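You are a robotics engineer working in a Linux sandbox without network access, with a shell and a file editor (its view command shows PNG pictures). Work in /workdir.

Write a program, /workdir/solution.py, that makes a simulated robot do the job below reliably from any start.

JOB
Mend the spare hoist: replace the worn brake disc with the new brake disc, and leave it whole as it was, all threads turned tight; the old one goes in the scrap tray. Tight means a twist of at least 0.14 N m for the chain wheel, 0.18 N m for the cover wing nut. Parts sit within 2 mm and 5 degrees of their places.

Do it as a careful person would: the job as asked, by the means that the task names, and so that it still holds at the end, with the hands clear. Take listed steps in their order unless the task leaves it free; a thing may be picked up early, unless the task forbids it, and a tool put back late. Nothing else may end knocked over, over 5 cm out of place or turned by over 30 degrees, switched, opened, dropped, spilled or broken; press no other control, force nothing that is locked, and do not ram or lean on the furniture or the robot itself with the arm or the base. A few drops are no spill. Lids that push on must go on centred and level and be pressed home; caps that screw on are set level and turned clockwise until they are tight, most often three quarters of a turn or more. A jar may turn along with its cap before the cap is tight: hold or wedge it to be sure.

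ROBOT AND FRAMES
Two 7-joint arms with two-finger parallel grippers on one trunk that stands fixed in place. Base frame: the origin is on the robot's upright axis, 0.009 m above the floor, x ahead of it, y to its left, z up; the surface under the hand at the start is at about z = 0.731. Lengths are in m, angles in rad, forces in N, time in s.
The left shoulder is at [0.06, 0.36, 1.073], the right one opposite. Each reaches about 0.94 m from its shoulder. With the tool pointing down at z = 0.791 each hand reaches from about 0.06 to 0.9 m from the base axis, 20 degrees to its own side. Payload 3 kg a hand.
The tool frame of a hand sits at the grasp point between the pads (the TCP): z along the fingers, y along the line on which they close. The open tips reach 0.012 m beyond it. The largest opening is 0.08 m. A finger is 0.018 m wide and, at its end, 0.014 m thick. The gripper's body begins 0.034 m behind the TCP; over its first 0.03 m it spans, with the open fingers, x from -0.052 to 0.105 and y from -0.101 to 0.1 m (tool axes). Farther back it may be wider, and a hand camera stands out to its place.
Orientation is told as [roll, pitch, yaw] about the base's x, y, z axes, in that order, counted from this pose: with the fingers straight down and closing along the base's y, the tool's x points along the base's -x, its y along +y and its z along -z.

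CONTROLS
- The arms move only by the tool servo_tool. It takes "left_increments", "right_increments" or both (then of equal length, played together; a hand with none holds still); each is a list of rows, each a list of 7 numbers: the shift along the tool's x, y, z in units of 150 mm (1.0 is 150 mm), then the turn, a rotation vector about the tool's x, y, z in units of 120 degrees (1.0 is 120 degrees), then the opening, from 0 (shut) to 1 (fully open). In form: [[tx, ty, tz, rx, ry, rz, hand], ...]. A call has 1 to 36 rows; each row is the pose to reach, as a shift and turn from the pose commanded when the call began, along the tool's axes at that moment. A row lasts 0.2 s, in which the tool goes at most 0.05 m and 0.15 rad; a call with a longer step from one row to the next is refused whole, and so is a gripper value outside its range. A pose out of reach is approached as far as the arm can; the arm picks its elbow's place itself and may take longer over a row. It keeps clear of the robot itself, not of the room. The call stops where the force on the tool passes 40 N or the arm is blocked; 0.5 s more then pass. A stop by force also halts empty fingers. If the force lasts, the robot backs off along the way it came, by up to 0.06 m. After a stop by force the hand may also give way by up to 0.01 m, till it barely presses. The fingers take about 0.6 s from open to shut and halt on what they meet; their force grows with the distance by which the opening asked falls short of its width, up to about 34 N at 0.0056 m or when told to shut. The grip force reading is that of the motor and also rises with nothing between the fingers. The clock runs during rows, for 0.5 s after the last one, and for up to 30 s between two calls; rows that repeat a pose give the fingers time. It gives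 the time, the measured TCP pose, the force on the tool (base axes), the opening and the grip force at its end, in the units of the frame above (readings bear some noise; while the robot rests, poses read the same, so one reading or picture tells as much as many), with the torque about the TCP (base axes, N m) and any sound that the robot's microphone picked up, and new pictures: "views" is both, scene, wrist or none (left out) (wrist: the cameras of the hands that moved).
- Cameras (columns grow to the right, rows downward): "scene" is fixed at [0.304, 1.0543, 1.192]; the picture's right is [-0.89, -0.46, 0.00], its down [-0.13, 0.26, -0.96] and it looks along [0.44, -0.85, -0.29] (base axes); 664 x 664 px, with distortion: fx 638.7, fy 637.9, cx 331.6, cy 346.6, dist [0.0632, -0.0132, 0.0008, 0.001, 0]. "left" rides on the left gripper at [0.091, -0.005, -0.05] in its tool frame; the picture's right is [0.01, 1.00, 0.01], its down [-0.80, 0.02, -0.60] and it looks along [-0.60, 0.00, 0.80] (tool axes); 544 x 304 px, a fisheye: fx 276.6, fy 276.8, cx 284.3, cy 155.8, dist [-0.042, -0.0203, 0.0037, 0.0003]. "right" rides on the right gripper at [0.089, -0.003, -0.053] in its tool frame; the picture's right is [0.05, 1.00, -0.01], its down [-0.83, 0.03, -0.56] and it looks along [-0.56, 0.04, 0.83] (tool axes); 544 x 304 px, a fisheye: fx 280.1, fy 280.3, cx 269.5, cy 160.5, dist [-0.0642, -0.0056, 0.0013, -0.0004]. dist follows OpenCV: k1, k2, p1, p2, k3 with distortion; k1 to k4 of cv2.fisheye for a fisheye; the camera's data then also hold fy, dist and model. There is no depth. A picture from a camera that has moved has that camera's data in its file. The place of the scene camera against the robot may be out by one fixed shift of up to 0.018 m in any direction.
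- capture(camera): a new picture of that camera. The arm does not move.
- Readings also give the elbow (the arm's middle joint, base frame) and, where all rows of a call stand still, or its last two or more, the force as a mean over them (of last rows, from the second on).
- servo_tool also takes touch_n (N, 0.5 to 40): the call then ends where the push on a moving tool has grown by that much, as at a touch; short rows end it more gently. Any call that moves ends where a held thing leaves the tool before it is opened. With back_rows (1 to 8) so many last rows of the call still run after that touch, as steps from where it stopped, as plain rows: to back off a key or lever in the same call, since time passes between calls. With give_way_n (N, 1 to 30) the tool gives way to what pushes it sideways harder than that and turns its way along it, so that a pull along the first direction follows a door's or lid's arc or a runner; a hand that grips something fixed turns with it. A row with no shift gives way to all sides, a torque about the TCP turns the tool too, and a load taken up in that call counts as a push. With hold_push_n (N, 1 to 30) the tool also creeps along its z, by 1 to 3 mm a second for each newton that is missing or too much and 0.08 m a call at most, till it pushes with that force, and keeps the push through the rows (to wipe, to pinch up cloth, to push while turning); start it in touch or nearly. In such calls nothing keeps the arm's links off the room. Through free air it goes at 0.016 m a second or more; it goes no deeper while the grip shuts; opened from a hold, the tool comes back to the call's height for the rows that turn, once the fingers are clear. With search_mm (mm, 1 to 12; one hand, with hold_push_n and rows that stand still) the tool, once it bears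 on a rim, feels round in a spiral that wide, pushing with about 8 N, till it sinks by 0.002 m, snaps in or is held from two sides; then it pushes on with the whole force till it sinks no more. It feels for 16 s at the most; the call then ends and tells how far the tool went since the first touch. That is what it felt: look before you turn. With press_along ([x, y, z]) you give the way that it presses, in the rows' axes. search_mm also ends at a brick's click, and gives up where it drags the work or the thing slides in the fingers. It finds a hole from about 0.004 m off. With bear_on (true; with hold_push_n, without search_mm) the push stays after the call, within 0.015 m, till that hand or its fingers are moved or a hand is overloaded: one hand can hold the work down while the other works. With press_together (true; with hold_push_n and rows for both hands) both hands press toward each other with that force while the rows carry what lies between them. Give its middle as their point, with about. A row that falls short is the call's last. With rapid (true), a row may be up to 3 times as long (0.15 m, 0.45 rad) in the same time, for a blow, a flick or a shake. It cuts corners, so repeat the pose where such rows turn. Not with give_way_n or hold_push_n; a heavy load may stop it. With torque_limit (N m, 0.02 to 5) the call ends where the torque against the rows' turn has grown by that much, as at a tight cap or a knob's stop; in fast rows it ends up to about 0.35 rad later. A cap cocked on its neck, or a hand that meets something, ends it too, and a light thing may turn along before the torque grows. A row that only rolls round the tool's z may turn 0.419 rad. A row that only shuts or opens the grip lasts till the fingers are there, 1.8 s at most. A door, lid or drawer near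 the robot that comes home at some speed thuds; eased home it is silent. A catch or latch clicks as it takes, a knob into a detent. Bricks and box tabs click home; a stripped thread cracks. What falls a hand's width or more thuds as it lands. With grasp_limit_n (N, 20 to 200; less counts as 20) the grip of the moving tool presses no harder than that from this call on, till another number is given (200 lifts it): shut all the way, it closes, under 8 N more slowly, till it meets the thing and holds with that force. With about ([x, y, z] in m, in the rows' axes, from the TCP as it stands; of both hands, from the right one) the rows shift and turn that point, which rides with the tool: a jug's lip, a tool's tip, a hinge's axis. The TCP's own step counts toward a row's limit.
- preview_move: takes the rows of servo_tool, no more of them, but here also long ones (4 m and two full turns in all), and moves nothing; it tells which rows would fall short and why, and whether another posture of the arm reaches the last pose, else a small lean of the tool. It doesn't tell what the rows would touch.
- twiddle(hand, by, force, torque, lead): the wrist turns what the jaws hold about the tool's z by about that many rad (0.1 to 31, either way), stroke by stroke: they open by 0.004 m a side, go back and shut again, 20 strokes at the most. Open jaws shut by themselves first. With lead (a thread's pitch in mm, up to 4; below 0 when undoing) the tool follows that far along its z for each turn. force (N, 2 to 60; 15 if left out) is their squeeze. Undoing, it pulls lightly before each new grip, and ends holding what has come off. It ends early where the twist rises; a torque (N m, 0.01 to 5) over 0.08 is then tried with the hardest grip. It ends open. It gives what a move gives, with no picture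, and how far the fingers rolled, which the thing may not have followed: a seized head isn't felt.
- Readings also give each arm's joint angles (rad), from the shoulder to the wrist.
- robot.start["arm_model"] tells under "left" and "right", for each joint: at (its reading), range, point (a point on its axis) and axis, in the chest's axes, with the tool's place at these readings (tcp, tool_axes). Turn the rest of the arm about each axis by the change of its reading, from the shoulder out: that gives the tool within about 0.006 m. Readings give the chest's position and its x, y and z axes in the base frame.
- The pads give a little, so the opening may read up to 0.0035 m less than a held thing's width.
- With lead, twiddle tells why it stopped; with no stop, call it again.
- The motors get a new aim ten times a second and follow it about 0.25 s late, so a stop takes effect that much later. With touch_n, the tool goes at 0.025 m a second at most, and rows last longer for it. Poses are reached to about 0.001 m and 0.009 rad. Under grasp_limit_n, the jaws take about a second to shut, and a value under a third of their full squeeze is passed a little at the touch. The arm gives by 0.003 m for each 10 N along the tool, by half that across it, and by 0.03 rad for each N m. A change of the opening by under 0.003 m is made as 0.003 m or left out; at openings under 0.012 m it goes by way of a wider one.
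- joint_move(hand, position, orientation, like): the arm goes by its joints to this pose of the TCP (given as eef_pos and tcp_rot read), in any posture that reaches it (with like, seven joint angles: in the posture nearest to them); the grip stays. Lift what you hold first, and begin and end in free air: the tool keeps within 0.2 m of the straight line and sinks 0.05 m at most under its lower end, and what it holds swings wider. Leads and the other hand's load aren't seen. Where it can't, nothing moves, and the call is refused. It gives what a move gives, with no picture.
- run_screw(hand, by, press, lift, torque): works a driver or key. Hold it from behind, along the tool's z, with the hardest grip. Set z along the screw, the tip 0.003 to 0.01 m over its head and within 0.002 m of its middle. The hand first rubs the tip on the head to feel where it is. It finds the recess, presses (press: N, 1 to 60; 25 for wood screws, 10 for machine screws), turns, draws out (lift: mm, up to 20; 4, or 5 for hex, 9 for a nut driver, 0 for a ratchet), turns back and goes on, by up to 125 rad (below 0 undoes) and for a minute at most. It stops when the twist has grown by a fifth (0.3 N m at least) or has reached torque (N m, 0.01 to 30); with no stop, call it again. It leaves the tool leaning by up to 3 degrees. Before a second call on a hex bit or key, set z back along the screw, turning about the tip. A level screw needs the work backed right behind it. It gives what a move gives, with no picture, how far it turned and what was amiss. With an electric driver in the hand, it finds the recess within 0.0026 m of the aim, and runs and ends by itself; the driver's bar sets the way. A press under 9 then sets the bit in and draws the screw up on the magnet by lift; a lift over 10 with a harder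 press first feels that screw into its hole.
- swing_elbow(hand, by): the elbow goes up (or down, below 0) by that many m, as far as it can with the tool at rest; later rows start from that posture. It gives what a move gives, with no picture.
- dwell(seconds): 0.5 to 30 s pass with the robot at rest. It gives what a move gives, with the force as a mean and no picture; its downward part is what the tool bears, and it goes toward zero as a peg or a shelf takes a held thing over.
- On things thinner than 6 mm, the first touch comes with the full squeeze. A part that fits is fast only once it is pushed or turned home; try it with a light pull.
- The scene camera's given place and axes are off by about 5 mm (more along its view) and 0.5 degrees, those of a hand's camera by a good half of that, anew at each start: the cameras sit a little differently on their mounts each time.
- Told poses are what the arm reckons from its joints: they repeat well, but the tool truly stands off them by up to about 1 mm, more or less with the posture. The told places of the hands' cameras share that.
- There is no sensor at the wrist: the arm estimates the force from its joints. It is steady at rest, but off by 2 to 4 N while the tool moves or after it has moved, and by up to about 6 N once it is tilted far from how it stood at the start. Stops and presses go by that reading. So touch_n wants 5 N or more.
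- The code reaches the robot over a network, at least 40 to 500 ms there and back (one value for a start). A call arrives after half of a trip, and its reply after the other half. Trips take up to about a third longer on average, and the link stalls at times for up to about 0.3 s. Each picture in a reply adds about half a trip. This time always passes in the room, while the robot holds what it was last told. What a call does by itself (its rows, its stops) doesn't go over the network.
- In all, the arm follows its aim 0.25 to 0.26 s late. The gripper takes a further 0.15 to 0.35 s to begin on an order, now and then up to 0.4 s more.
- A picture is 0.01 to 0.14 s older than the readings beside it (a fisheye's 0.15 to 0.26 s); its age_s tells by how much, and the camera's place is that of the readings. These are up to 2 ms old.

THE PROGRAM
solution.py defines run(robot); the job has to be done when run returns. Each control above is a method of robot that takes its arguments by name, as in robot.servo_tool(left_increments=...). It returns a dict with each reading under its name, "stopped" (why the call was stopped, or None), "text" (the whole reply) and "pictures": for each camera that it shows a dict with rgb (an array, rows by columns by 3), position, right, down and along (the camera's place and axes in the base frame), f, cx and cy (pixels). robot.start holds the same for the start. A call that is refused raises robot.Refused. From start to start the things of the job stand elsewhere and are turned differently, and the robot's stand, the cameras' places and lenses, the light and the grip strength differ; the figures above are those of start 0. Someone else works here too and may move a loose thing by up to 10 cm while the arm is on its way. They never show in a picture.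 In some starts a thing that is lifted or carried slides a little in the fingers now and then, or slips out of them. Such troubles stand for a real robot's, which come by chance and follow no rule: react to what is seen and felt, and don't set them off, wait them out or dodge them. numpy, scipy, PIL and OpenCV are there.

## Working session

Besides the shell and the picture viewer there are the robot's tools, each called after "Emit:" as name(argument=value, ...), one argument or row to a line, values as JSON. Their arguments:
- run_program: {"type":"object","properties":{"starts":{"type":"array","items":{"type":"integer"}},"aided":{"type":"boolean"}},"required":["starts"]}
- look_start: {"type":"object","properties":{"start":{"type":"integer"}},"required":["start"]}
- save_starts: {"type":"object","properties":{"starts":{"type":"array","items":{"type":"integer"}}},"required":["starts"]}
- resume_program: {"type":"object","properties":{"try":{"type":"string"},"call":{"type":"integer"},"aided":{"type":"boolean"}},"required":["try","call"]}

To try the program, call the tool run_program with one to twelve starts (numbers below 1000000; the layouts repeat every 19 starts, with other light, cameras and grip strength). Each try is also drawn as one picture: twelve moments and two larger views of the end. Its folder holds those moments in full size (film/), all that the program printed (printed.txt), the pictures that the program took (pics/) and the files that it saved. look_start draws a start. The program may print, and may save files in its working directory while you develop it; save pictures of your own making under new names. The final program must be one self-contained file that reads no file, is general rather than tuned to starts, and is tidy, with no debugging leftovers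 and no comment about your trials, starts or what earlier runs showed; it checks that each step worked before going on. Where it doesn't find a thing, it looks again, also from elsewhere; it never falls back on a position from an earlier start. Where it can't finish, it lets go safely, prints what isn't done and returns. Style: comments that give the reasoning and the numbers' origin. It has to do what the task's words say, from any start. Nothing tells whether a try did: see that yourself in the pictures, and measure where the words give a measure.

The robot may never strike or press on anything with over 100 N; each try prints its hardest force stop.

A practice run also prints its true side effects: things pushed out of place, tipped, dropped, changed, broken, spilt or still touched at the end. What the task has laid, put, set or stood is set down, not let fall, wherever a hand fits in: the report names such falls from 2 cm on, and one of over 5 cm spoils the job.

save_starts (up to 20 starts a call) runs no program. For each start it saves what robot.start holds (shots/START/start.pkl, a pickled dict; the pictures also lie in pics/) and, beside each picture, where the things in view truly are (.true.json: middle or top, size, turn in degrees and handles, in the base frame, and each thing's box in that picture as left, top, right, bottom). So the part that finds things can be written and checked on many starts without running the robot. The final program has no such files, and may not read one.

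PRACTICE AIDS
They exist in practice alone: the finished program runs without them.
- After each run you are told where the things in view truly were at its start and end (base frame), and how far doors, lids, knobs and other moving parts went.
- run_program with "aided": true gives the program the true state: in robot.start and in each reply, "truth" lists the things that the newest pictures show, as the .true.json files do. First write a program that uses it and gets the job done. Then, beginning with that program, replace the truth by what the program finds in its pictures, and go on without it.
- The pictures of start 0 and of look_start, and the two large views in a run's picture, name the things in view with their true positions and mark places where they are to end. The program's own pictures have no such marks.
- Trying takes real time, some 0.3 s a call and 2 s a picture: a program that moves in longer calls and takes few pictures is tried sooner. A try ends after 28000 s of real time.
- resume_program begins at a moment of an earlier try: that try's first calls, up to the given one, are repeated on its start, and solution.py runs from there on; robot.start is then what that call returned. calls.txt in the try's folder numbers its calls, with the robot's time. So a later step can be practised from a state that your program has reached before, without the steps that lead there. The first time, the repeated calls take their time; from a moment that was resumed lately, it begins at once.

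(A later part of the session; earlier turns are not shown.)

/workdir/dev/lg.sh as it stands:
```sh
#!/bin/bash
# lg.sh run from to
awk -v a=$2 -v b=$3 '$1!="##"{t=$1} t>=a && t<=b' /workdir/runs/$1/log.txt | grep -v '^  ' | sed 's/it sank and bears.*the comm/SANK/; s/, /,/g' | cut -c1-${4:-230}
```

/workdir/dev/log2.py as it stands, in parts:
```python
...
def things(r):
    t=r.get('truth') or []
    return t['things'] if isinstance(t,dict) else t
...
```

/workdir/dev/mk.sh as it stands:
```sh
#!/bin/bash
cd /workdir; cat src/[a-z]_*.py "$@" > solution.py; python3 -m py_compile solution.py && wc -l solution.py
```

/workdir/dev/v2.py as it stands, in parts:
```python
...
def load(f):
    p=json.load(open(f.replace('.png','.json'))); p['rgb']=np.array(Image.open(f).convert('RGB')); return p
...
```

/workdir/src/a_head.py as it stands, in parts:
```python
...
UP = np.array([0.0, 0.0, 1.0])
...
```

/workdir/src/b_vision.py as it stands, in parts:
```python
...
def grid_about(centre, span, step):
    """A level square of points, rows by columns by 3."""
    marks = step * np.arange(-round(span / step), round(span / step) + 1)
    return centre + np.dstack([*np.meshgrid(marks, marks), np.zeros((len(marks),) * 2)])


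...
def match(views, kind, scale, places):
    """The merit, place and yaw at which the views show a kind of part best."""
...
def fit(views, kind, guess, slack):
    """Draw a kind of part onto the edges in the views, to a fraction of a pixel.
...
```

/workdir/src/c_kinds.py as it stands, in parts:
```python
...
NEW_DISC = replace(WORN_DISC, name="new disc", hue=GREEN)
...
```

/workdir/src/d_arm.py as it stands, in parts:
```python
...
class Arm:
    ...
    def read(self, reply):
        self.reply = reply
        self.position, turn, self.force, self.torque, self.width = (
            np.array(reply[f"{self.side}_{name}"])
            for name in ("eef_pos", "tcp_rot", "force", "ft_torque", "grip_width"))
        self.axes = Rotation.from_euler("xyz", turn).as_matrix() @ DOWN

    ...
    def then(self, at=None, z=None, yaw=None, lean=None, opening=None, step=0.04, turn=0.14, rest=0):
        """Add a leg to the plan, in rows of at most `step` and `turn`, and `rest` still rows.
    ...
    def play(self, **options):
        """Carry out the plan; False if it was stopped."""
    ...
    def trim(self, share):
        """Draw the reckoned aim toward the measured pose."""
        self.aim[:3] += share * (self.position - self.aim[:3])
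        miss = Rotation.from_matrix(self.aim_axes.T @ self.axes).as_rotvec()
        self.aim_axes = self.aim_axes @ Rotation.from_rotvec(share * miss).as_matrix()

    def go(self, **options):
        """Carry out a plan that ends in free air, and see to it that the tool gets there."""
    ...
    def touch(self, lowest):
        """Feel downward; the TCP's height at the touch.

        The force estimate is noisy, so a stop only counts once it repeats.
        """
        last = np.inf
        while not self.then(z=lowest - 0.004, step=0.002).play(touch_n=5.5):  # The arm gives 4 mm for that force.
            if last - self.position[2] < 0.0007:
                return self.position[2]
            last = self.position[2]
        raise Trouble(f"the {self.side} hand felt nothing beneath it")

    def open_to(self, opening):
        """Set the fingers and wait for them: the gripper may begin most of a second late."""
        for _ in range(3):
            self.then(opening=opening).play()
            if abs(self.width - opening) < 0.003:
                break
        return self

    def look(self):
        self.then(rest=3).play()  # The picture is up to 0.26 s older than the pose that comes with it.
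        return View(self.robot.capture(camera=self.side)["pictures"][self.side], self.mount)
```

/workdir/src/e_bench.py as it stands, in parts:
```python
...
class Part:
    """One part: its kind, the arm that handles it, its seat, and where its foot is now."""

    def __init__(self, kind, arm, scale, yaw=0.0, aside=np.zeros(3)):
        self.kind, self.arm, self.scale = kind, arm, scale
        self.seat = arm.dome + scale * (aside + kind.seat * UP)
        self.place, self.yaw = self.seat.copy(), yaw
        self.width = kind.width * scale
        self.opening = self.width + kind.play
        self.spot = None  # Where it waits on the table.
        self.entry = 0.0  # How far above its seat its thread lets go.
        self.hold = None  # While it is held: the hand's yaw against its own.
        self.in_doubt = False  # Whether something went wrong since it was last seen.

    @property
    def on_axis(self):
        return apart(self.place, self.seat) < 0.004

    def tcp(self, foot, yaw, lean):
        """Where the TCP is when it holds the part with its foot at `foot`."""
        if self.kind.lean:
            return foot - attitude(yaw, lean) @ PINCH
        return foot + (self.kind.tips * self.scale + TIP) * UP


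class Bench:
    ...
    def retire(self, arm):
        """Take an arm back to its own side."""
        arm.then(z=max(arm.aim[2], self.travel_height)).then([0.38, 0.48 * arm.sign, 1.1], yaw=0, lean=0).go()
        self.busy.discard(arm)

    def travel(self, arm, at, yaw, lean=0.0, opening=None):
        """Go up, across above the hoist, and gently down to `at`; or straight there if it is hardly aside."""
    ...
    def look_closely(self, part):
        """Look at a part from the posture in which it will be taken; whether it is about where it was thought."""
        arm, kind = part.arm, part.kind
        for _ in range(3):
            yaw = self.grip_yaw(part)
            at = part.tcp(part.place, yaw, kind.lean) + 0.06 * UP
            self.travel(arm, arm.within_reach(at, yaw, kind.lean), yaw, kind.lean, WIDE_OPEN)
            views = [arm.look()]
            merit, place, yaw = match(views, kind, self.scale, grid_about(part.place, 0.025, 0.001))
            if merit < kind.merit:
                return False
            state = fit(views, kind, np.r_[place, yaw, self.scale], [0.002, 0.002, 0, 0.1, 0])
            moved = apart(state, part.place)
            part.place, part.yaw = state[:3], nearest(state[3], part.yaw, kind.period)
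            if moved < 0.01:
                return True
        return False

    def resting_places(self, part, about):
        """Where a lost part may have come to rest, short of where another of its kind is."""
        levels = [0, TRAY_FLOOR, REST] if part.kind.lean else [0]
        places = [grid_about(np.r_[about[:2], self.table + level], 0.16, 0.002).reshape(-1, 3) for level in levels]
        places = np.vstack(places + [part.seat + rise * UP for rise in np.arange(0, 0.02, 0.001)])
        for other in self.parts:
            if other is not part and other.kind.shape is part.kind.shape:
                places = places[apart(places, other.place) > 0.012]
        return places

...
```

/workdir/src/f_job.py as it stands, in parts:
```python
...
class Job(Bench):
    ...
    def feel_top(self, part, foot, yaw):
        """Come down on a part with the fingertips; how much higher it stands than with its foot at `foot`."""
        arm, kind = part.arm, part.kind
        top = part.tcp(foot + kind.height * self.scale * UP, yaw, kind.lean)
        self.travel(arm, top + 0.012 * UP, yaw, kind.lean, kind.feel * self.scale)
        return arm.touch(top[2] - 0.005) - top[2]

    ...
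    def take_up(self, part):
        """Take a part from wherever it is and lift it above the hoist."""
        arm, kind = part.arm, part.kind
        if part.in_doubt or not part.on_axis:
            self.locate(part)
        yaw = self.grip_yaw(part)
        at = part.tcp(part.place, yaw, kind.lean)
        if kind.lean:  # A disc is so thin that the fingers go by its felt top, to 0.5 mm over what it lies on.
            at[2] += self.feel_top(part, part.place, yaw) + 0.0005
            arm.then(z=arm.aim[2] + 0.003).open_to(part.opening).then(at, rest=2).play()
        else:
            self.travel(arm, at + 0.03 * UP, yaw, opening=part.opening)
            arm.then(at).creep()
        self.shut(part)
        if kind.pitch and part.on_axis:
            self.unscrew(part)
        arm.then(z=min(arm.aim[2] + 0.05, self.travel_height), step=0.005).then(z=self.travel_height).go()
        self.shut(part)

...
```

```bash
cd /workdir && dev/lg.sh 024_start14 827 875 280 | grep -v 'look\|match' | head -50; dev/lg.sh 024_start0 640 745 280 | grep  'new\|worn' | head -40; grep -h "'new'" runs/02[0-3]*/log.txt | grep -i 'shut' | sed 's/, /,/g' | cut -c1-220 | head -30
```

```text
827 L lay_on/slip_on p=[0.7267,0.0884,0.9346] r=[0.0,0.571,3.025] F=[-0.5,-0.4,-2.0] Tz=0.31 w=0.0528/38   
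835 L lay_on/slip_on/touch p=[0.7271,0.0882,0.8721] r=[0.0,0.574,3.026] F=[0.9,0.6,-1.8] Tz=0.18 w=0.0528/38 TOUCH  [('new',0.734,0.088,0.856,-49.0,1)]
837 L lay_on/slip_on/touch p=[0.727,0.0879,0.8721] r=[-0.002,0.574,3.024] F=[-0.2,0.7,-4.1] Tz=0.20 w=0.0528/38 TOUCH  
843 L lay_on/slip_on p=[0.7206,0.0893,0.8663] r=[-0.005,0.586,3.011] F=[0.6,-1.4,-2.2] Tz=0.20 w=0.0528/38 SANK ['went: [-0.0065,0.0015,-0.0056]'] [('ring',0.728,0.089,0.836,-97.0,0),('ratchet',0.728,0.089,0.842,-97.0,0),('new',0.728,0.089,0.851,-50.0,0)]
861 L lay_on/slip_on p=[0.721,0.089,0.8656] r=[0.0,0.586,3.04] F=[-1.3,-0.2,5.1] Tz=0.09 w=0.0528/38  ['went: [0.0002,-0.0005,-0.0007]'] [('ring',0.728,0.088,0.836,-96.0,0),('ratchet',0.728,0.088,0.842,-96.0,0),('new',0.728,0.088,0.851,-49.0,0)]
863 L lay_on/let_go/open_to p=[0.721,0.0893,0.8656] r=[0.0,0.584,3.042] F=[0.8,0.2,-2.3] Tz=0.18 w=0.0618/0   [('new',0.728,0.089,0.851,-49.0,0)]
865 L lay_on p=[0.721,0.0898,0.8861] r=[0.0,0.584,3.042] F=[1.1,-0.7,-2.5] Tz=0.24 w=0.0618/0   
867 L lay_on p=[0.7202,0.0892,0.8918] r=[-0.002,0.574,3.023] F=[-0.9,-0.7,-2.1] Tz=0.23 w=0.0618/0   
869 L check_seat/feel_top/travel/creep p=[0.7268,0.0888,0.8828] r=[-0.004,0.574,3.023] F=[-0.5,0.7,-1.4] Tz=0.18 w=0.0378/0   
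871 L lay_on/check_seat/feel_top/touch p=[0.7262,0.0882,0.8725] r=[0.005,0.578,3.026] F=[-0.6,-0.4,-1.8] Tz=0.35 w=0.0378/0 TOUCH  
873 L lay_on/check_seat/feel_top/touch p=[0.7265,0.0882,0.8725] r=[0.005,0.578,3.026] F=[0.4,0.3,-2.8] Tz=0.32 w=0.0378/0 TOUCH  [('new',0.728,0.088,0.851,-50.0,0)]
## feel new disc 1.6 entry 0.0
## feel worn disc 0.8 entry 0.0
651 R scrap/take_up/shut p=[0.7303,0.1338,0.8451] r=[0.0,0.574,-3.047] F=[-1.3,2.2,2.6] Tz=-0.19 w=0.0518/34   [('worn',0.732,0.133,0.83,-84.0,0)]
655 R scrap/take_up p=[0.7301,0.1335,0.9488] r=[0.0,0.574,-3.045] F=[0.3,0.7,2.5] Tz=-0.10 w=0.0518/34   [('worn',0.732,0.133,0.934,-84.0,0)]
659 R scrap/locate_tray/travel p=[0.5674,-0.0994,0.9486] r=[-0.004,0.574,3.136] F=[0.0,1.6,1.4] Tz=-0.14 w=0.0518/34   [('worn',0.569,-0.1,0.934,-90.0,0)]
664 R scrap/set_down/travel p=[0.6475,-0.0993,0.9493] r=[0.0,0.387,-3.138] F=[0.2,1.9,2.1] Tz=-0.22 w=0.0518/34   [('worn',0.647,-0.1,0.93,-90.0,11)]
672 R scrap/set_down/travel/creep p=[0.6483,-0.0992,0.7741] r=[0.0,0.387,-3.138] F=[0.1,-0.7,1.7] Tz=0.08 w=0.0518/34   [('worn',0.648,-0.099,0.754,-90.0,11)]
675 R scrap/set_down/touch p=[0.6484,-0.0994,0.7497] r=[0.003,0.382,-3.14] F=[-0.1,0.4,1.0] Tz=-0.14 w=0.0518/34 TOUCH  [('worn',0.648,-0.1,0.735,-90.0,0)]
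## match worn disc 1 0.5559 [0.6472,-0.0992,0.7352] 0.0
## match new disc 1 0.5861 [0.721,0.387,0.7482] 0.0
## fit new disc [0.7204,0.3865,0.7482,-0.0029,0.9821]
713 L lay_on/take_up/feel_top/touch p=[0.7196,0.3861,0.7676] r=[0.002,0.581,-3.047] F=[1.4,-0.3,0.6] Tz=0.10 w=0.0365/0 TOUCH  [('new',0.721,0.385,0.748,64.0,0)]
## feel new disc -0.4 entry 0.0
722 L lay_on/take_up p=[0.719,0.3862,0.9488] r=[0.004,0.581,-3.047] F=[1.1,-0.9,1.3] Tz=0.01 w=0.0518/34   [('new',0.72,0.385,0.934,64.0,0)]
725 L lay_on/slip_on/travel p=[0.7316,0.1341,0.9493] r=[-0.002,0.576,-3.049] F=[1.9,-0.3,0.0] Tz=0.10 w=0.0518/34   [('new',0.732,0.133,0.934,64.0,0),('tray',0.646,-0.1,0.731,-69.0,0)]
728 L lay_on/slip_on/travel/creep p=[0.7319,0.1338,0.9113] r=[-0.003,0.576,-3.049] F=[2.3,0.0,1.6] Tz=0.08 w=0.0518/34   [('new',0.732,0.133,0.896,64.0,0)]
737 L lay_on/slip_on/touch p=[0.7314,0.1333,0.8449] r=[-0.003,0.576,-3.049] F=[0.2,0.2,1.5] Tz=0.02 w=0.0518/34 TOUCH  [('new',0.732,0.133,0.83,64.0,0)]
740 L lay_on/let_go/open_to p=[0.7313,0.1333,0.8449] r=[-0.003,0.576,-3.04] F=[0.2,0.5,1.1] Tz=-0.01 w=0.0588/0   [('new',0.732,0.132,0.83,64.0,0)]
495 L fit_new_disc/pinch_disc/shut p=[0.7341,0.2236,0.9498] r=[0.001,0.576,2.438] F=[1.3,1.1,0.2] Tz=-0.10 w=0.051/30   [('new',0.734,0.224,0.935,-75.0,0)]
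474 L fit_new_disc/pinch_disc/shut p=[0.5667,0.2666,0.7647] r=[0.0,0.572,3.138] F=[-0.6,2.5,-0.6] Tz=-0.16 w=0.0494/34   [('new',0.569,0.267,0.749,75.0,0)]
```

```bash
cd /workdir && python3 - <<'E'
import re
p='src/f_job.py'; s=open(p).read()
s=s.replace("top = part.tcp(foot + kind.height * self.scale * UP, yaw, kind.lean)","top = part.tcp(foot + (kind.height - kind.tips) * self.scale * UP, yaw, kind.lean)")
open(p,'w').write(s)
p='src/d_arm.py'; s=open(p).read()
s=s.replace("self.then(z=lowest - 0.004, step=0.002)","self.then(z=lowest - 0.004, step=0.0012)")
open(p,'w').write(s)
E
cat > dev/exp_disc.py <<'E'

def run(robot):
    job=Job(robot); arm=job.arms[0]
    def tru(r): return [o for o in things(r) if o['name']=='new brake disc'][0]
    job.retire(job.arms[1])
    o=tru(robot.start); print(o)
    c=np.r_[o['centre'][:2],o['foot_top_z'][0]]
    arm.dome=c+0.14*UP; job.travel_height=c[2]+0.2
    part=Part(NEW_DISC,arm,o['size'][0]/0.054); part.place=c; job.scale=part.scale
    part.opening+=0.004
    yaw=-np.pi; lean=NEW_DISC.lean
    job.travel(arm,part.tcp(c,yaw,lean)+0.06*UP,yaw,lean,0.08)
    def see():
        arm.then(z=c[2]+0.06,opening=0.08).go()
        v=[arm.look()]; m,p,y=match(v,NEW_DISC,job.scale,grid_about(part.place,0.012,0.001))
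        part.place=fit(v,NEW_DISC,np.r_[p,0,job.scale],[0.002,0.002,0,0.1,0])[:3]
        return part.place
    see()
    for dz in (0.0005,0.0018):
        for fwd in (0,2,-2,-4,3.5,-6,-8,5):
            o=tru(arm.reply); p=np.r_[o['centre'][:2],c[2]]
            at=part.tcp(p,yaw,lean)+[-fwd/1000,0,dz]
            arm.then(at+0.012*UP,opening=part.opening).go(); arm.then(at,step=0.004,rest=2).play()
            a=arm.position.copy()
            arm.then(opening=0).play(); w=arm.width
            arm.then(z=at[2]+0.015,step=0.005,rest=6).play()
            o2=tru(arm.reply)
            print('dz',dz,'fwd',fwd,'real',np.round(1000*(p-a),1),'after',np.round(1000*(np.array(o2['centre'])-arm.position),1),w,arm.width,'tilt',o2['tilt'],'yaw',o2['yaw']-o['yaw'])
            back=np.r_[c[:2]-o2['centre'][:2],0]
            arm.then(at+back+0.015*UP).then(at+back,step=0.003,rest=1).play(); arm.open_to(part.opening)
            arm.then(z=at[2]+0.012).go()
E
dev/mk.sh dev/log2.py dev/exp_disc.py
```

```text
1043 solution.py
```

Emit:
run_program(
  starts=[0],
  aided=true,
)

```text
start 0: the program ran to its end; ended at 216 s after 118 calls; force stops 0; side effects: none; picture: runs/025_start0/film.png
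truly, at the start (base frame, m): bronze backing ring middle [0.732, 0.133, 0.819], turned -85.0 degrees; ratchet middle [0.732, 0.133, 0.826], turned -85.0 degrees; new brake disc middle [0.721, 0.386, 0.75], turned 64.0 degrees; hoist cover middle [0.732, 0.133, 0.868], turned -85.0 degrees; chain wheel middle [0.732, 0.133, 0.853], turned -85.0 degrees; cover wing nut middle [0.726, 0.195, 0.873], turned 176.0 degrees; cover wing nut middle [0.738, 0.071, 0.872], turned -91.0 degrees; worn brake disc middle [0.732, 0.133, 0.833], turned -85.0 degrees; hoist scrap top [0.646, -0.1, 0.735], turned -69.0 degrees; scrap tray middle [0.646, -0.1, 0.745], turned -69.0 degrees
truly, at the end (base frame, m): bronze backing ring middle [0.732, 0.133, 0.819], turned -85.0 degrees; ratchet middle [0.732, 0.133, 0.826], turned -85.0 degrees; new brake disc middle [0.721, 0.386, 0.75], turned 74.0 degrees; hoist cover middle [0.732, 0.133, 0.868], turned -85.0 degrees; chain wheel middle [0.732, 0.133, 0.853], turned -85.0 degrees; cover wing nut middle [0.726, 0.195, 0.873], turned 176.0 degrees; cover wing nut middle [0.738, 0.071, 0.872], turned -91.0 degrees; hoist scrap top [0.646, -0.1, 0.735], turned -69.0 degrees; disc rest middle [0.724, 0.385, 0.739], turned -105.0 degrees; hoist leaflet middle [0.958, 0.471, 0.87], turned -89.0 degrees
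{'name': 'new brake disc', 'centre': [0.721, 0.386, 0.75], 'size': [0.053, 0.053, 0.006], 'yaw': 64.0, 'tilt': 0, 'foot_top_z': [0.748, 0.753]}
dz 0.0005 fwd 0 real [  0.3   0.4 -14.6] after [ -0.2  -1.  -12.3] 0.0516 0.0516 tilt 0 yaw 0.0
dz 0.0005 fwd 2 real [  2.8  -0.4 -14.6] after [  2.7  -1.2 -12.2] 0.0514 0.0514 tilt 0 yaw 0.0
dz 0.0005 fwd -2 real [ -2.1   0.5 -14. ] after [ -1.4  -1.6 -12.2] 0.0517 0.0517 tilt 0 yaw 1.0
dz 0.0005 fwd -4 real [ -3.4  -0.2 -14.1] after [ -3.4  -0.8 -11.9] 0.0513 0.0513 tilt 0 yaw 0.0
dz 0.0005 fwd 3.5 real [  4.4   0.  -14.1] after [  4.3  -1.5 -11.3] 0.0514 0.0514 tilt 0 yaw 0.0
dz 0.0005 fwd -6 real [ -5.3   0.  -14.3] after [ -5.2  -0.8 -11.5] 0.0509 0.0509 tilt 0 yaw 0.0
dz 0.0005 fwd -8 real [ -7.7   0.3 -14.7] after [ -9.   -0.6 -12.1] 0.0495 0.0495 tilt 1 yaw -2.0
dz 0.0005 fwd 5 real [  6.   -0.6 -14. ] after [ 12.7  -1.4 -12.2] 0.05 0.05 tilt 0 yaw 15.0
dz 0.0018 fwd 0 real [  0.4  -0.1 -15.4] after [  1.5  -1.5 -13.6] 0.0502 0.0502 tilt 0 yaw -3.0
dz 0.0018 fwd 2 real [  3.1  -0.2 -16.1] after [  3.1  -1.  -12.6] 0.0502 0.0502 tilt 0 yaw 0.0
dz 0.0018 fwd -2 real [ -1.4  -0.5 -15.2] after [ -1.4  -1.3 -12.6] 0.0503 0.0503 tilt 0 yaw 0.0
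dz 0.0018 fwd -4 real [ -3.6   0.1 -15.6] after [ -3.5  -1.9 -12.8] 0.0502 0.0502 tilt 0 yaw 0.0
dz 0.0018 fwd 3.5 real [  3.8   0.1 -15.8] after [  4.   -1.9 -13.3] 0.0501 0.0501 tilt 0 yaw 0.0
dz 0.0018 fwd -6 real [ -5.1   0.8 -15.8] after [ -5.   -1.8 -13.5] 0.0501 0.0501 tilt 0 yaw 0.0
dz 0.0018 fwd -8 real [ -7.8   0.  -16.2] after [ -8.   -1.3 -12.7] 0.0503 0.0503 tilt 0 yaw -1.0
dz 0.0018 fwd 5 real [  5.9   0.  -15.8] after [  6.3  -1.7 -13.4] 0.0501 0.0501 tilt 0 yaw 0.0
```

```bash
cd /workdir && python3 - <<'E'
p='src/f_job.py'; s=open(p).read()
s=s.replace("""        if kind.lean:  # A disc is so thin that the fingers go by its felt top, to 0.5 mm over what it lies on.
            at[2] += self.feel_top(part, part.place, yaw) + 0.0005
""","""        if kind.lean:  # A disc is so thin that the fingers go by its felt top, right down to what it lies on.
            at[2] += self.feel_top(part, part.place, yaw)
""")
open(p,'w').write(s)
p='src/e_bench.py'; s=open(p).read()
s=s.replace("""            merit, place, yaw = match(views, kind, self.scale, grid_about(part.place, 0.025, 0.001))
            if merit < kind.merit:
                return False
            state = fit(views, kind, np.r_[place, yaw, self.scale], [0.002, 0.002, 0, 0.1, 0])
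""","""            places, slack = (part.axis, 0.002 * UP) if part.on_axis else (grid_about(part.place, 0.025, 0.001), 0.002 * (1 - UP))
            merit, place, yaw = match(views, kind, self.scale, places)
            if merit < kind.merit:
                return False
            state = fit(views, kind, np.r_[place, yaw, self.scale], [*slack, 0.1, 0])
""")
s=s.replace("""        places = np.vstack(places + [part.seat + rise * UP for rise in np.arange(0, 0.02, 0.001)])
""","""        places = np.vstack([*places, part.axis])
""")
s=s.replace("""    def tcp(self, foot, yaw, lean):
""","""    @property
    def axis(self):
        \"\"\"The places where it may be on its shaft or stud.\"\"\"
        return self.seat + np.outer(np.arange(0, 0.02, 0.001), UP)

    def tcp(self, foot, yaw, lean):
""")
open(p,'w').write(s)
E
cat > dev/res.py <<'E'
#!/usr/bin/env python3
# summary of runs: feels and troubles
import sys,glob,re
for d in sorted(sum([glob.glob('/workdir/runs/%s*'%a) for a in sys.argv[1:]],[])):
    L=open(d+'/log.txt').read().split('\n')
    feel=[l.split(' entry')[0].split()[-1] for l in L if l.startswith('## feel')]
    t=0; out=[]
    for l in L:
        if l and not l.startswith(('##',' ')): t=l.split()[0]
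        if 'TROUBLE' in l: out.append('   %s %s'%(t,l[11:150]))
        if 'passed its limit' in l or 'blocked' in l: out.append('   %s FORCE %s'%(t,l.split()[2]))
    print(d.split('/')[-1],t,'feel',' '.join(feel)); 
    if out: print('\n'.join(out[:14]))
E
chmod +x dev/res.py; dev/mk.sh dev/log2.py
```

```text
1018 solution.py
```

Emit:
run_program(
  starts=[1,2,3,5],
  aided=true,
)

```text
start 1: the program ran to its end; ended at 1017 s after 459 calls; force stops 1, the hardest at 40 N; side effects: none; picture: runs/026_start1/film.png
truly, at the start (base frame, m): bronze backing ring middle [0.733, 0.042, 0.828], turned -93.0 degrees; ratchet middle [0.733, 0.042, 0.835], turned -93.0 degrees; new brake disc middle [0.585, 0.236, 0.762], turned -125.0 degrees; hoist cover middle [0.733, 0.042, 0.876], turned -93.0 degrees; chain wheel middle [0.733, 0.042, 0.861], turned -93.0 degrees; cover wing nut middle [0.736, 0.103, 0.881], turned 163.0 degrees; cover wing nut middle [0.729, -0.02, 0.879], turned -93.0 degrees; hoist scrap top [0.671, -0.317, 0.745], turned -48.0 degrees; scrap tray middle [0.671, -0.317, 0.755], turned -48.0 degrees; disc rest middle [0.585, 0.236, 0.75], turned -123.0 degrees
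truly, at the end (base frame, m): bronze backing ring middle [0.733, 0.042, 0.828], turned -93.0 degrees; ratchet middle [0.733, 0.042, 0.835], turned -93.0 degrees; new brake disc middle [0.585, 0.236, 0.762], turned -125.0 degrees; hoist cover middle [0.443, 0.142, 0.762], turned -93.0 degrees; chain wheel middle [0.543, 0.042, 0.758], turned 0.0 degrees; shaft cap middle [0.544, -0.068, 0.748], turned -93.0 degrees; cover wing nut middle [0.454, -0.028, 0.75], turned 20.0 degrees; cover wing nut middle [0.543, -0.158, 0.75], turned -25.0 degrees; worn brake disc middle [0.453, -0.241, 0.744], turned -70.0 degrees; hoist scrap top [0.671, -0.317, 0.745], turned -48.0 degrees
Trouble with the worn disc: the right hand cannot reach [ 0.67  -0.32   0.783].
Trouble with the worn disc: the right hand cannot reach [ 0.673 -0.317  0.783].
Trouble with the worn disc: the right hand cannot reach [ 0.672 -0.318  0.783].
Trouble with the worn disc: the right hand cannot reach [ 0.673 -0.317  0.783].
Trouble with the worn disc: the right hand cannot reach [ 0.671 -0.318  0.783].
Trouble with the worn disc: the right hand cannot reach [ 0.673 -0.317  0.783].
Stopped: 6 tries with the worn disc failed. Not done: scrap the worn disc, lay on the new disc, screw on the chain wheel, press on the shaft cap, lay on the cover, screw on the wing nut, screw on the wing nut.

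start 2: the program ran to its end; ended at 1465 s after 564 calls; force stops 0; side effects: none; picture: runs/026_start2/film.png
truly, at the start (base frame, m): bronze backing ring middle [0.704, 0.059, 0.82], turned -89.0 degrees; ratchet middle [0.704, 0.059, 0.827], turned -89.0 degrees; new brake disc middle [0.734, 0.224, 0.752], turned -74.0 degrees; hoist cover middle [0.704, 0.059, 0.869], turned -89.0 degrees; chain wheel middle [0.704, 0.059, 0.854], turned -89.0 degrees; cover wing nut middle [0.703, 0.121, 0.873], turned -95.0 degrees; cover wing nut middle [0.705, -0.003, 0.873], turned -41.0 degrees; worn brake disc middle [0.704, 0.059, 0.834], turned -89.0 degrees; hoist scrap top [0.594, -0.226, 0.737], turned -107.0 degrees; scrap tray middle [0.594, -0.226, 0.748], turned -107.0 degrees
truly, at the end (base frame, m): bronze backing ring middle [0.704, 0.059, 0.82], turned -89.0 degrees; ratchet middle [0.704, 0.059, 0.827], turned -89.0 degrees; new brake disc middle [0.704, 0.059, 0.834], turned -35.0 degrees; hoist cover middle [0.703, 0.059, 0.869], turned -89.0 degrees; chain wheel middle [0.704, 0.059, 0.854], turned 26.0 degrees; cover wing nut middle [0.703, 0.121, 0.872], turned 4.0 degrees; cover wing nut middle [0.705, -0.003, 0.872], turned 127.0 degrees; worn brake disc middle [0.595, -0.227, 0.74], turned -90.0 degrees; hoist scrap top [0.594, -0.226, 0.737], turned -107.0 degrees
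Trouble with the shaft cap: the fingers did not close on it squarely.
The hoist is mended.

start 3: the program ran to its end; ended at 1346 s after 567 calls; force stops 0; side effects: none; picture: runs/026_start3/film.png
truly, at the start (base frame, m): bronze backing ring middle [0.727, -0.095, 0.829], turned -94.0 degrees; ratchet middle [0.727, -0.095, 0.836], turned -94.0 degrees; new brake disc middle [0.703, 0.089, 0.761], turned 80.0 degrees; hoist cover middle [0.727, -0.095, 0.877], turned -94.0 degrees; chain wheel middle [0.727, -0.095, 0.863], turned -94.0 degrees; cover wing nut middle [0.731, -0.034, 0.883], turned 132.0 degrees; cover wing nut middle [0.722, -0.157, 0.881], turned -94.0 degrees; worn brake disc middle [0.727, -0.095, 0.843], turned -94.0 degrees; hoist scrap top [0.85, -0.327, 0.747], turned -98.0 degrees; disc rest middle [0.703, 0.089, 0.751], turned -100.0 degrees
truly, at the end (base frame, m): bronze backing ring middle [0.727, -0.096, 0.829], turned -94.0 degrees; ratchet middle [0.727, -0.096, 0.836], turned -94.0 degrees; new brake disc middle [0.727, -0.096, 0.843], turned 72.0 degrees; hoist cover middle [0.727, -0.095, 0.877], turned -94.0 degrees; chain wheel middle [0.727, -0.095, 0.863], turned 169.0 degrees; cover wing nut middle [0.731, -0.034, 0.881], turned -110.0 degrees; cover wing nut middle [0.722, -0.157, 0.881], turned -113.0 degrees; worn brake disc middle [0.852, -0.326, 0.749], turned -90.0 degrees; hoist scrap top [0.85, -0.327, 0.747], turned -98.0 degrees
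The hoist is mended.

start 5: the program ran to its end; ended at 1386 s after 646 calls; force stops 0; side effects: none; picture: runs/026_start5/film.png
truly, at the start (base frame, m): bronze backing ring middle [0.747, -0.075, 0.829], turned -96.0 degrees; ratchet middle [0.747, -0.075, 0.836], turned -96.0 degrees; new brake disc middle [0.848, 0.182, 0.76], turned 49.0 degrees; hoist cover middle [0.747, -0.075, 0.877], turned -96.0 degrees; chain wheel middle [0.747, -0.075, 0.862], turned -96.0 degrees; cover wing nut middle [0.753, -0.013, 0.88], turned -96.0 degrees; cover wing nut middle [0.74, -0.136, 0.88], turned -96.0 degrees; hoist scrap top [0.795, -0.31, 0.746], turned -94.0 degrees
truly, at the end (base frame, m): bronze backing ring middle [0.747, -0.075, 0.829], turned -96.0 degrees; ratchet middle [0.747, -0.075, 0.836], turned -96.0 degrees; new brake disc middle [0.746, -0.075, 0.843], turned 49.0 degrees; hoist cover middle [0.747, -0.075, 0.877], turned -96.0 degrees; chain wheel middle [0.747, -0.075, 0.862], turned 115.0 degrees; cover wing nut middle [0.753, -0.013, 0.88], turned 135.0 degrees; cover wing nut middle [0.74, -0.136, 0.88], turned -54.0 degrees; worn brake disc middle [0.796, -0.31, 0.749], turned -90.0 degrees; hoist scrap top [0.795, -0.31, 0.746], turned -94.0 degrees
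The hoist is mended.
```

```bash
cd /workdir; dev/res.py 026; grep -n -B9 -A3 -m1 'TROUBLE' runs/026_start1/log.txt | sed 's/, /,/g' | cut -c1-260;  grep -n -B9 -A22 -m1 'TROUBLE' runs/026_start2/log.txt | sed 's/, /,/g' | cut -c1-240
```

```text
026_start1 1017 feel 1.8 1.8 1.9 1.8 1.7 1.8
   662 scrap/set_down/travel/creep the right hand cannot reach [ 0.67  -0.32   0.783]
   725 scrap/set_down/travel/creep the right hand cannot reach [ 0.673 -0.317  0.783]
   790 scrap/set_down/travel/creep the right hand cannot reach [ 0.672 -0.318  0.783]
   855 scrap/set_down/travel/creep the right hand cannot reach [ 0.673 -0.317  0.783]
   895 FORCE scrap/take_up
   918 scrap/set_down/travel/creep the right hand cannot reach [ 0.671 -0.318  0.783]
   981 scrap/set_down/travel/creep the right hand cannot reach [ 0.673 -0.317  0.783]
   1008  6 tries with the worn disc failed
026_start2 1464 feel 2.0 0.5 1.7 -0.1 1.3 -0.1 -0.2 -0.3 0.2
   910 press_on/take_up/shut the fingers did not close on it squarely
026_start3 1346 feel 2.0 0.1 1.2 -0.2 1.1 -0.2 -0.2 -0.3 -0.2
026_start5 1386 feel 1.9 -0.2 1.2 0.4 1.3 0.1 0.1 0.0 -0.1
328-650 R scrap/locate_tray/travel/creep p=[0.6021,-0.3146,0.9565] r=[0.0,0.578,-3.142] F=[1.2,0.7,0.8] Tz=0.06 w=0.0508/42   
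329-651 R scrap/locate_tray/look p=[0.6022,-0.3145,0.9554] r=[0.005,0.571,-3.136] F=[0.9,0.1,1.6] Tz=0.16 w=0.0508/42   [('worn',0.602,-0.315,0.941,-90.0,0)]
330-## look 21
331-## trays [0.6677,-0.3203,0.7446]
332-653 R scrap/set_down/travel p=[0.67,-0.3201,0.955] r=[0.001,0.379,-3.136] F=[1.7,0.6,0.5] Tz=-0.01 w=0.0508/42   [('worn',0.668,-0.32,0.936,-90.0,11)]
333-659 R scrap/set_down/travel/creep p=[0.6701,-0.3202,0.8187] r=[0.005,0.374,3.14] F=[2.5,1.6,0.7] Tz=0.12 w=0.0508/43   [('worn',0.668,-0.32,0.799,-90.0,12)]
334-660 R scrap/set_down/travel/creep p=[0.6706,-0.319,0.8095] r=[0.019,0.374,3.136] F=[2.7,1.9,0.3] Tz=0.03 w=0.0508/42   [('worn',0.669,-0.319,0.79,-91.0,12)]
335-661 R scrap/set_down/travel/creep p=[0.6709,-0.3189,0.8044] r=[0.019,0.374,3.136] F=[1.5,2.4,1.2] Tz=-0.02 w=0.0508/42   [('worn',0.669,-0.319,0.784,-91.0,12)]
336-662 R scrap/set_down/travel/creep p=[0.6719,-0.3179,0.7964] r=[0.024,0.358,3.14] F=[1.9,0.7,1.1] Tz=0.00 w=0.0508/42   [('worn',0.67,-0.318,0.776,-91.0,13)]
337:## TROUBLE scrap/set_down/travel/creep the right hand cannot reach [ 0.67  -0.32   0.783]
338-663 R free_hand/comes_up p=[0.6732,-0.3166,0.8038] r=[0.017,0.363,3.136] F=[-0.1,-0.1,-1.3] Tz=-0.01 w=0.0508/42   [('worn',0.671,-0.317,0.783,-91.0,12)]
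339-668 R free_hand p=[0.6752,-0.3145,0.9582] r=[0.018,0.366,3.134] F=[2.1,1.6,-1.4] Tz=0.06 w=0.0508/42   [('worn',0.673,-0.315,0.938,-91.0,12)]
340-669 R free_hand p=[0.6714,-0.3175,0.9569] r=[0.002,0.382,3.138] F=[2.0,0.9,0.3] Tz=0.00 w=0.0508/42   [('worn',0.67,-0.317,0.937,-91.0,11)]
396-894 L take_up/locate/look_closely/travel p=[0.5136,0.1699,0.9487] r=[-0.002,0.0,-1.218] F=[1.6,-1.3,1.0] Tz=-0.16 w=0.0798/0   
397-901 L locate/look_closely/travel/creep p=[0.5122,0.1698,0.8076] r=[-0.002,0.0,-1.218] F=[0.4,-1.1,-1.4] Tz=0.08 w=0.0798/0   
398-903 L take_up/locate/look_closely/look p=[0.5133,0.1695,0.8076] r=[-0.002,0.0,-1.218] F=[0.1,-1.7,0.0] Tz=0.08 w=0.0798/0   
399-## look 26
400-## match shaft cap 1 0.4692 [0.5134,0.1702,0.7326] 0.0
401-## fit shaft cap [0.5137,0.1703,0.7326,-0.1248,0.9707]
402-906 L press_on/take_up/travel/creep p=[0.5138,0.1699,0.7776] r=[-0.002,0.0,-1.225] F=[-0.4,-0.8,-0.3] Tz=0.07 w=0.0351/0   [('cap',0.573,0.229,0.733,-88.0,0)]
403-908 L press_on/take_up/creep p=[0.5137,0.17,0.7472] r=[-0.002,0.0,-1.225] F=[0.7,-1.8,0.1] Tz=0.04 w=0.0351/0   
404-910 L press_on/take_up/shut p=[0.5136,0.17,0.7473] r=[-0.002,0.0,-1.225] F=[0.8,-1.8,0.1] Tz=0.05 w=0.0/23   
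405:## TROUBLE press_on/take_up/shut the fingers did not close on it squarely
406-912 L free_hand/let_go/open_to p=[0.5137,0.1701,0.7473] r=[-0.002,0.0,-1.225] F=[0.8,-1.8,0.0] Tz=0.05 w=0.0351/0   
407-916 L free_hand p=[0.5132,0.1696,0.949] r=[-0.002,0.0,-1.225] F=[0.7,-0.8,0.2] Tz=-0.24 w=0.0351/0   
408-922 L locate/look_closely/travel/creep p=[0.514,0.17,0.8077] r=[-0.002,0.002,-1.225] F=[-0.7,-1.3,0.2] Tz=0.16 w=0.0801/0   
409-924 L take_up/locate/look_closely/look p=[0.514,0.17,0.8077] r=[-0.002,0.002,-1.225] F=[-0.6,-1.4,0.1] Tz=0.16 w=0.0801/0   
410-## look 27
411-## match shaft cap 1 0.0 [0.4887,0.1453,0.7326] 0.0
412-928 L press_on/take_up/locate/travel p=[0.4838,0.1107,0.9689] r=[0.0,0.25,0.005] F=[-0.1,-2.9,-1.0] Tz=-0.22 w=0.0801/0   
413-930 L take_up/locate/travel/creep p=[0.4832,0.1099,0.9691] r=[0.0,0.25,0.005] F=[-0.5,-1.3,-0.8] Tz=-0.17 w=0.0801/0   
414-932 L press_on/take_up/locate/look p=[0.4832,0.1098,0.9691] r=[0.0,0.25,-0.004] F=[-0.6,-2.9,-1.5] Tz=-0.20 w=0.0801/0   
415-## look 28
416-934 L press_on/take_up/locate/travel p=[0.4836,0.2303,0.9688] r=[0.0,0.25,-0.004] F=[0.7,-1.0,-0.1] Tz=-0.16 w=0.0801/0   
417-936 L take_up/locate/travel/creep p=[0.4836,0.2301,0.9688] r=[0.0,0.25,-0.004] F=[0.7,-1.0,0.0] Tz=-0.18 w=0.0801/0   
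418-938 L press_on/take_up/locate/look p=[0.4836,0.2301,0.9688] r=[0.0,0.25,-0.004] F=[0.6,-1.1,0.0] Tz=-0.17 w=0.0801/0   
419-## look 29
420-## match shaft cap 2 0.619 [0.5717,0.2283,0.7326] 0.0
421-941 L take_up/locate/look_closely/travel p=[0.5719,0.2281,0.9488] r=[0.0,0.0,-1.199] F=[-0.7,-1.2,-0.1] Tz=-0.04 w=0.0801/0   
422-948 L locate/look_closely/travel/creep p=[0.5722,0.2285,0.8077] r=[0.0,0.0,-1.197] F=[1.3,-1.9,-0.8] Tz=-0.02 w=0.0801/0   
423-950 L take_up/locate/look_closely/look p=[0.5722,0.2286,0.8077] r=[0.0,0.0,-1.197] F=[1.3,-1.9,-0.8] Tz=-0.04 w=0.0801/0   
424-## look 30
425-## match shaft cap 1 0.5002 [0.5717,0.2303,0.7326] 0.0
426-## fit shaft cap [0.5719,0.2298,0.7326,0.1165,0.9707]
427-953 L press_on/take_up/travel/creep p=[0.5719,0.2305,0.7771] r=[-0.002,0.0,-1.188] F=[1.0,-2.0,-0.7] Tz=0.03 w=0.0351/0   
```

```bash
cd /workdir && grep -n '65[0-9]\.\|66[0-3]\.' runs/026_start1/calls.txt | cut -c1-120 | head; python3 - <<'E'
import pickle
s=pickle.load(open('/workdir/shots/1/start.pkl','rb'))
for side in ('left','right'):
    m=s['arm_model'][side]
    print(side, {k:(v if k!='joints' else None) for k,v in m.items()} if isinstance(m,dict) else '')
    for j in (m['joints'] if 'joints' in m else []): print(j)
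E
dev/lg.sh 026_start1 880 900 250
```

```text
294:294 651.1 s servo_tool
295:295 651.2 s capture
296:296 653.0 s servo_tool
297:297 659.4 s servo_tool
298:298 660.4 s servo_tool
299:299 661.2 s servo_tool
300:300 662.1 s servo_tool
301:301 663.4 s servo_tool
left {'at': [0.12619, -0.38659, 0.14294, 2.35672, 0.05847, 1.16745, 0.23544], 'range': [[-2.86234, 2.86234], [-1.72788, 1.72788], [-2.86234, 2.86234], [0.10472, 3.03687], [-2.86234, 2.86234], [-0.57596, 3.12414], [-3.64774, 2.07694]], 'point': [[0.06, 0.36, 0.0], [0.06, 0.36, 0.0], [-0.0582, 0.375, 0.2927], [0.0154, 0.3538, 0.3235], [0.3891, 0.259, 0.2489], [0.3891, 0.259, 0.2489], [0.4748, 0.2384, 0.142]], 'axis': [[0.0, 0.0, -1.0], [0.1259, 0.992, 0.0], [0.374, -0.0475, -0.9262], [0.2556, 0.9653, 0.0537], [-0.8947, 0.2151, 0.3916], [0.2337, 0.9723, -0.0001], [-0.0009, 0.0003, 1.0]], 'slides': [False, False, False, False, False, False, False], 'tcp': [0.4749, 0.2384, 0.042], 'tool_axes': [[-1.0, 0.0004, -0.0009], [0.0004, 1.0, -0.0003], [0.0009, -0.0003, -1.0]]}
right {'at': [0.19024, 0.04643, 0.08151, 1.98374, -0.00436, 1.11125, 0.27384], 'range': [[-2.86234, 2.86234], [-1.72788, 1.72788], [-2.86234, 2.86234], [0.10472, 3.03687], [-2.86234, 2.86234], [-0.57596, 3.12414], [-3.64774, 2.07694]], 'point': [[0.06, -0.36, 0.0], [0.06, -0.36, 0.0], [0.0744, -0.3572, 0.3157], [0.1538, -0.3351, 0.3118], [0.5205, -0.2326, 0.2156], [0.5205, -0.2326, 0.2156], [0.6053, -0.2088, 0.1086]], 'axis': [[0.0, 0.0, 1.0], [-0.189, 0.982, 0.0], [0.0456, 0.0088, 0.9989], [-0.2684, 0.9633, 0.0038], [0.8631, 0.2422, -0.4433], [-0.2702, 0.9628, -0.0001], [0.0003, -0.0001, -1.0]], 'slides': [False, False, False, False, False, False, False], 'tcp': [0.6053, -0.2088, 0.0086], 'tool_axes': [[-1.0, 0.0002, -0.0003], [0.0002, 1.0, -0.0001], [0.0003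, -0.0001, -1.0]]}
880 R free_hand/set_down/let_go/open_to p=[0.452,-0.2381,0.7567] r=[-0.003,0.574,3.141] F=[0.9,0.9,1.5] Tz=0.13 w=0.0575/0   [('worn',0.456,-0.238,0.741,-73.0,0)]
882 R free_hand/set_down p=[0.4521,-0.2386,0.8061] r=[-0.003,0.574,3.141] F=[0.3,1.4,-0.7] Tz=0.00 w=0.0575/0   
883 R locate/look_closely/travel/creep p=[0.4519,-0.2379,0.8148] r=[-0.002,0.574,3.08] F=[1.8,1.8,0.2] Tz=0.00 w=0.0801/0   
885 R take_up/locate/look_closely/look p=[0.452,-0.238,0.8149] r=[-0.002,0.574,3.08] F=[1.8,1.7,0.3] Tz=0.00 w=0.0801/0   
## look 28
## match worn disc 1 0.5714 [0.4559,-0.2376,0.7406] 0.0
## fit worn disc [0.4557,-0.2378,0.7406,0.0159,0.9665]
888 R take_up/feel_top/travel/creep p=[0.4546,-0.2373,0.772] r=[0.002,0.578,3.08] F=[0.9,0.8,0.8] Tz=0.15 w=0.0359/0   
891 R scrap/take_up/feel_top/touch p=[0.4545,-0.2379,0.762] r=[0.002,0.578,3.08] F=[1.5,2.4,0.9] Tz=0.03 w=0.0359/0 TOUCH  [('worn',0.455,-0.238,0.741,-73.0,0)]
892 R scrap/take_up/feel_top/touch p=[0.4542,-0.2378,0.762] r=[0.002,0.578,3.08] F=[1.2,2.2,2.0] Tz=-0.05 w=0.0359/0 TOUCH  
## feel worn disc 1.7 entry 0.0
894 R scrap/take_up/open_to p=[0.4545,-0.2375,0.7645] r=[0.002,0.578,3.08] F=[0.4,2.1,0.0] Tz=-0.23 w=0.0578/0   
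895 R scrap/take_up p=[0.4539,-0.2378,0.7566] r=[0.0,0.578,3.08] F=[1.5,1.7,1.9] Tz=0.07 w=0.0578/0 the force on the tool passed its limit at 40 N (the readings  
896 R scrap/take_up/shut p=[0.4541,-0.238,0.7566] r=[0.002,0.578,3.082] F=[1.2,1.9,2.0] Tz=0.05 w=0.0493/39   [('worn',0.456,-0.238,0.741,-76.0,0)]
900 R scrap/take_up p=[0.4543,-0.2378,0.9564] r=[0.002,0.578,3.08] F=[1.8,1.6,1.1] Tz=0.03 w=0.0493/40   [('worn',0.456,-0.238,0.941,-76.0,0)]
```

```bash
cd /workdir && cat > dev/exp_j.py <<'E'

def run(robot):
    job=Job(robot); arm=job.arms[1]
    def show(t): print(t,arm.reply['clock'],arm.position,arm.reply['right_tcp_rot'],arm.reply['right_joint angles'],arm.reply['right_elbow'],[l for l in arm.reply['text'].split('\n') if not l.startswith(('right_','left_','clock','chest'))])
    show('start'); arm.aim[5]=0
    for z in (0.9,0.86,0.83,0.81,0.79,0.783,0.783):
        arm.then(z=z,rest=1).play(touch_n=12); show(z)
    arm.read(robot.swing_elbow(hand='right',by=-0.05)); show('swing')
    arm.trim(1.0)
    for z in (0.783,0.783):
        arm.then([0.67,-0.32,z],rest=1).play(touch_n=12); show(z)
    arm.then(z=0.95,rest=1).play(); show('up')
    arm.then(z=0.783,rest=1).play(touch_n=12); show('down')
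E
dev/mk.sh dev/log2.py dev/exp_j.py
```

```text
1031 solution.py
```

Emit:
resume_program(
  try="026_start1",
  call=296,
)

```text
start 1: the program ran to its end; ended at 677 s after 12 calls; force stops 0; side effects: hoist disc worn is still touched; picture: runs/027_start1/film.png
truly, at the start (base frame, m): bronze backing ring middle [0.733, 0.042, 0.828], turned -93.0 degrees; ratchet middle [0.733, 0.042, 0.835], turned -93.0 degrees; new brake disc middle [0.585, 0.236, 0.762], turned -125.0 degrees; hoist cover middle [0.733, 0.042, 0.876], turned -93.0 degrees; chain wheel middle [0.733, 0.042, 0.861], turned -93.0 degrees; cover wing nut middle [0.736, 0.103, 0.881], turned 163.0 degrees; cover wing nut middle [0.729, -0.02, 0.879], turned -93.0 degrees; hoist scrap top [0.671, -0.317, 0.745], turned -48.0 degrees; scrap tray middle [0.671, -0.317, 0.755], turned -48.0 degrees; disc rest middle [0.585, 0.236, 0.75], turned -123.0 degrees
truly, at the end (base frame, m): bronze backing ring middle [0.733, 0.042, 0.828], turned -93.0 degrees; ratchet middle [0.733, 0.042, 0.835], turned -93.0 degrees; new brake disc middle [0.585, 0.236, 0.762], turned -125.0 degrees; hoist cover middle [0.443, 0.142, 0.762], turned -93.0 degrees; chain wheel middle [0.543, 0.042, 0.758], turned 0.0 degrees; shaft cap middle [0.544, -0.068, 0.748], turned -93.0 degrees; cover wing nut middle [0.454, -0.028, 0.75], turned 20.0 degrees; cover wing nut middle [0.543, -0.158, 0.75], turned -25.0 degrees; worn brake disc middle [0.669, -0.318, 0.792], turned -91.0 degrees; hoist scrap top [0.671, -0.317, 0.745], turned -48.0 degrees; scrap tray middle [0.671, -0.317, 0.755], turned -48.0 degrees
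0.002, 0.379, -3.136] [-2.639, -0.473, 2.78, 2.206, 0.637, 0.143, -3.553] [0.26, -0.2828, 1.319] ["right joints allow a turn about the tool's z of: [5.934, -0.175]"]
0.83 660.5 [ 0.6696 -0.3199  0.8307] [0.002, 0.379, -3.136] [-2.695, -0.543, 2.855, 2.176, 0.735, 0.094, -3.641] [0.278, -0.2811, 1.303] ["right joints allow a turn about the tool's z of: [6.109, 0.0]"]
0.81 662.3 [ 0.6708 -0.319   0.8122] [0.008, 0.372, 3.14] [-2.709, -0.59, 2.876, 2.152, 0.754, 0.075, -3.644] [0.289, -0.2781, 1.2908] ["right joints allow a turn about the tool's z of: [6.109, 0.0]"]
0.79 663.1 [ 0.6708 -0.3191  0.8122] [0.008, 0.372, 3.14] [-2.709, -0.59, 2.876, 2.152, 0.754, 0.075, -3.644] [0.289, -0.2781, 1.2908] ['right hand out of reach, approached as far as the arm can: row 1 (row 1: joint 3, 7 at its end (1 is at the shoulder); short by 0.022 m and 0.017 rad)', "right joints allow a turn about the tool's z of: [6.109, 0.0]"]
0.783 664.2 [ 0.6717 -0.3186  0.8056] [0.016, 0.365, -3.14] [-2.705, -0.609, 2.875, 2.14, 0.75, 0.075, -3.637] [0.2922, -0.276, 1.2871] ["right joints allow a turn about the tool's z of: [6.109, 0.0]"]
0.783 665.2 [ 0.6718 -0.3185  0.8057] [0.016, 0.365, -3.14] [-2.705, -0.609, 2.875, 2.14, 0.75, 0.075, -3.637] [0.2922, -0.276, 1.2871] ["right joints allow a turn about the tool's z of: [6.109, 0.0]"]
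swing 666.1 [ 0.6718 -0.3186  0.8056] [0.016, 0.365, -3.14] [-2.705, -0.609, 2.875, 2.14, 0.75, 0.075, -3.637] [0.2922, -0.276, 1.2871] ['right hand out of reach, approached as far as the arm can: row 1']
0.783 667.0 [ 0.6716 -0.3184  0.8029] [0.014, 0.365, 3.135] [-2.698, -0.618, 2.871, 2.136, 0.761, 0.075, -3.634] [0.2932, -0.274, 1.2848] ['right hand out of reach, approached as far as the arm can: row 1 (row 1: joint 3, 7 at its end (1 is at the shoulder); short by 0.021 m and 0.035 rad)', "right joints allow a turn about the tool's z of: [5.934, 0.0]"]
0.783 668.0 [ 0.6716 -0.3186  0.8029] [0.016, 0.365, 3.135] [-2.698, -0.618, 2.871, 2.136, 0.761, 0.073, -3.634] [0.2932, -0.274, 1.2848] ["right joints allow a turn about the tool's z of: [5.934, 0.0]"]
up 669.8 [ 0.6735 -0.3162  0.9699] [0.019, 0.363, 3.138] [-2.262, -0.291, 2.349, 2.206, 0.358, 0.389, -3.297] [0.1981, -0.285, 1.359] ["right joints allow a turn about the tool's z of: [5.934, -0.524]"]
down 677.4 [ 0.6714 -0.3183  0.8035] [0.019, 0.363, 3.138] [-2.67, -0.621, 2.843, 2.133, 0.789, 0.086, -3.653] [0.2922, -0.269, 1.284] ["right joints allow a turn about the tool's z of: [5.934, 0.0]"]
```

```bash
cd /workdir && cat > dev/exp_j.py <<'E'

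def run(robot):
    job=Job(robot); arm=job.arms[1]
    def show(t): print(t,arm.reply['clock'],arm.position,arm.reply['right_tcp_rot'],arm.reply['right_joint angles'],arm.width,arm.reply['stopped'],[l[-60:] for l in arm.reply['text'].split('\n') if not l.startswith(('right_','left_','clock','chest'))])
    def jm():
        az=np.arctan2(*(arm.position[:2]-arm.shoulder)[::-1])
        q=np.array(arm.reply['right_joint angles']); like=[az,q[1]*np.cos(q[2]),0,q[3],0,q[5]*np.cos(q[4]),q[6]+q[4]]
        arm.read(robot.joint_move(hand='right',position=arm.position.tolist(),orientation=arm.reply['right_tcp_rot'],like=like)); show('jm'); arm.trim(1.0)
    show('start'); arm.aim[5]=0
    jm()
    for z in (0.86,0.783):
        arm.then([0.67,-0.32,z],rest=1).play(touch_n=12); show(z)
    arm.then(z=0.955,rest=1).play(); show('up')
    for p in ([0.73,0.04],[0.6,-0.315],[0.45,-0.2],[0.75,-0.3]):
        arm.then(p,lean=0.576,rest=1).play(); show(p); jm()
E
dev/mk.sh dev/log2.py dev/exp_j.py
```

```text
1033 solution.py
```

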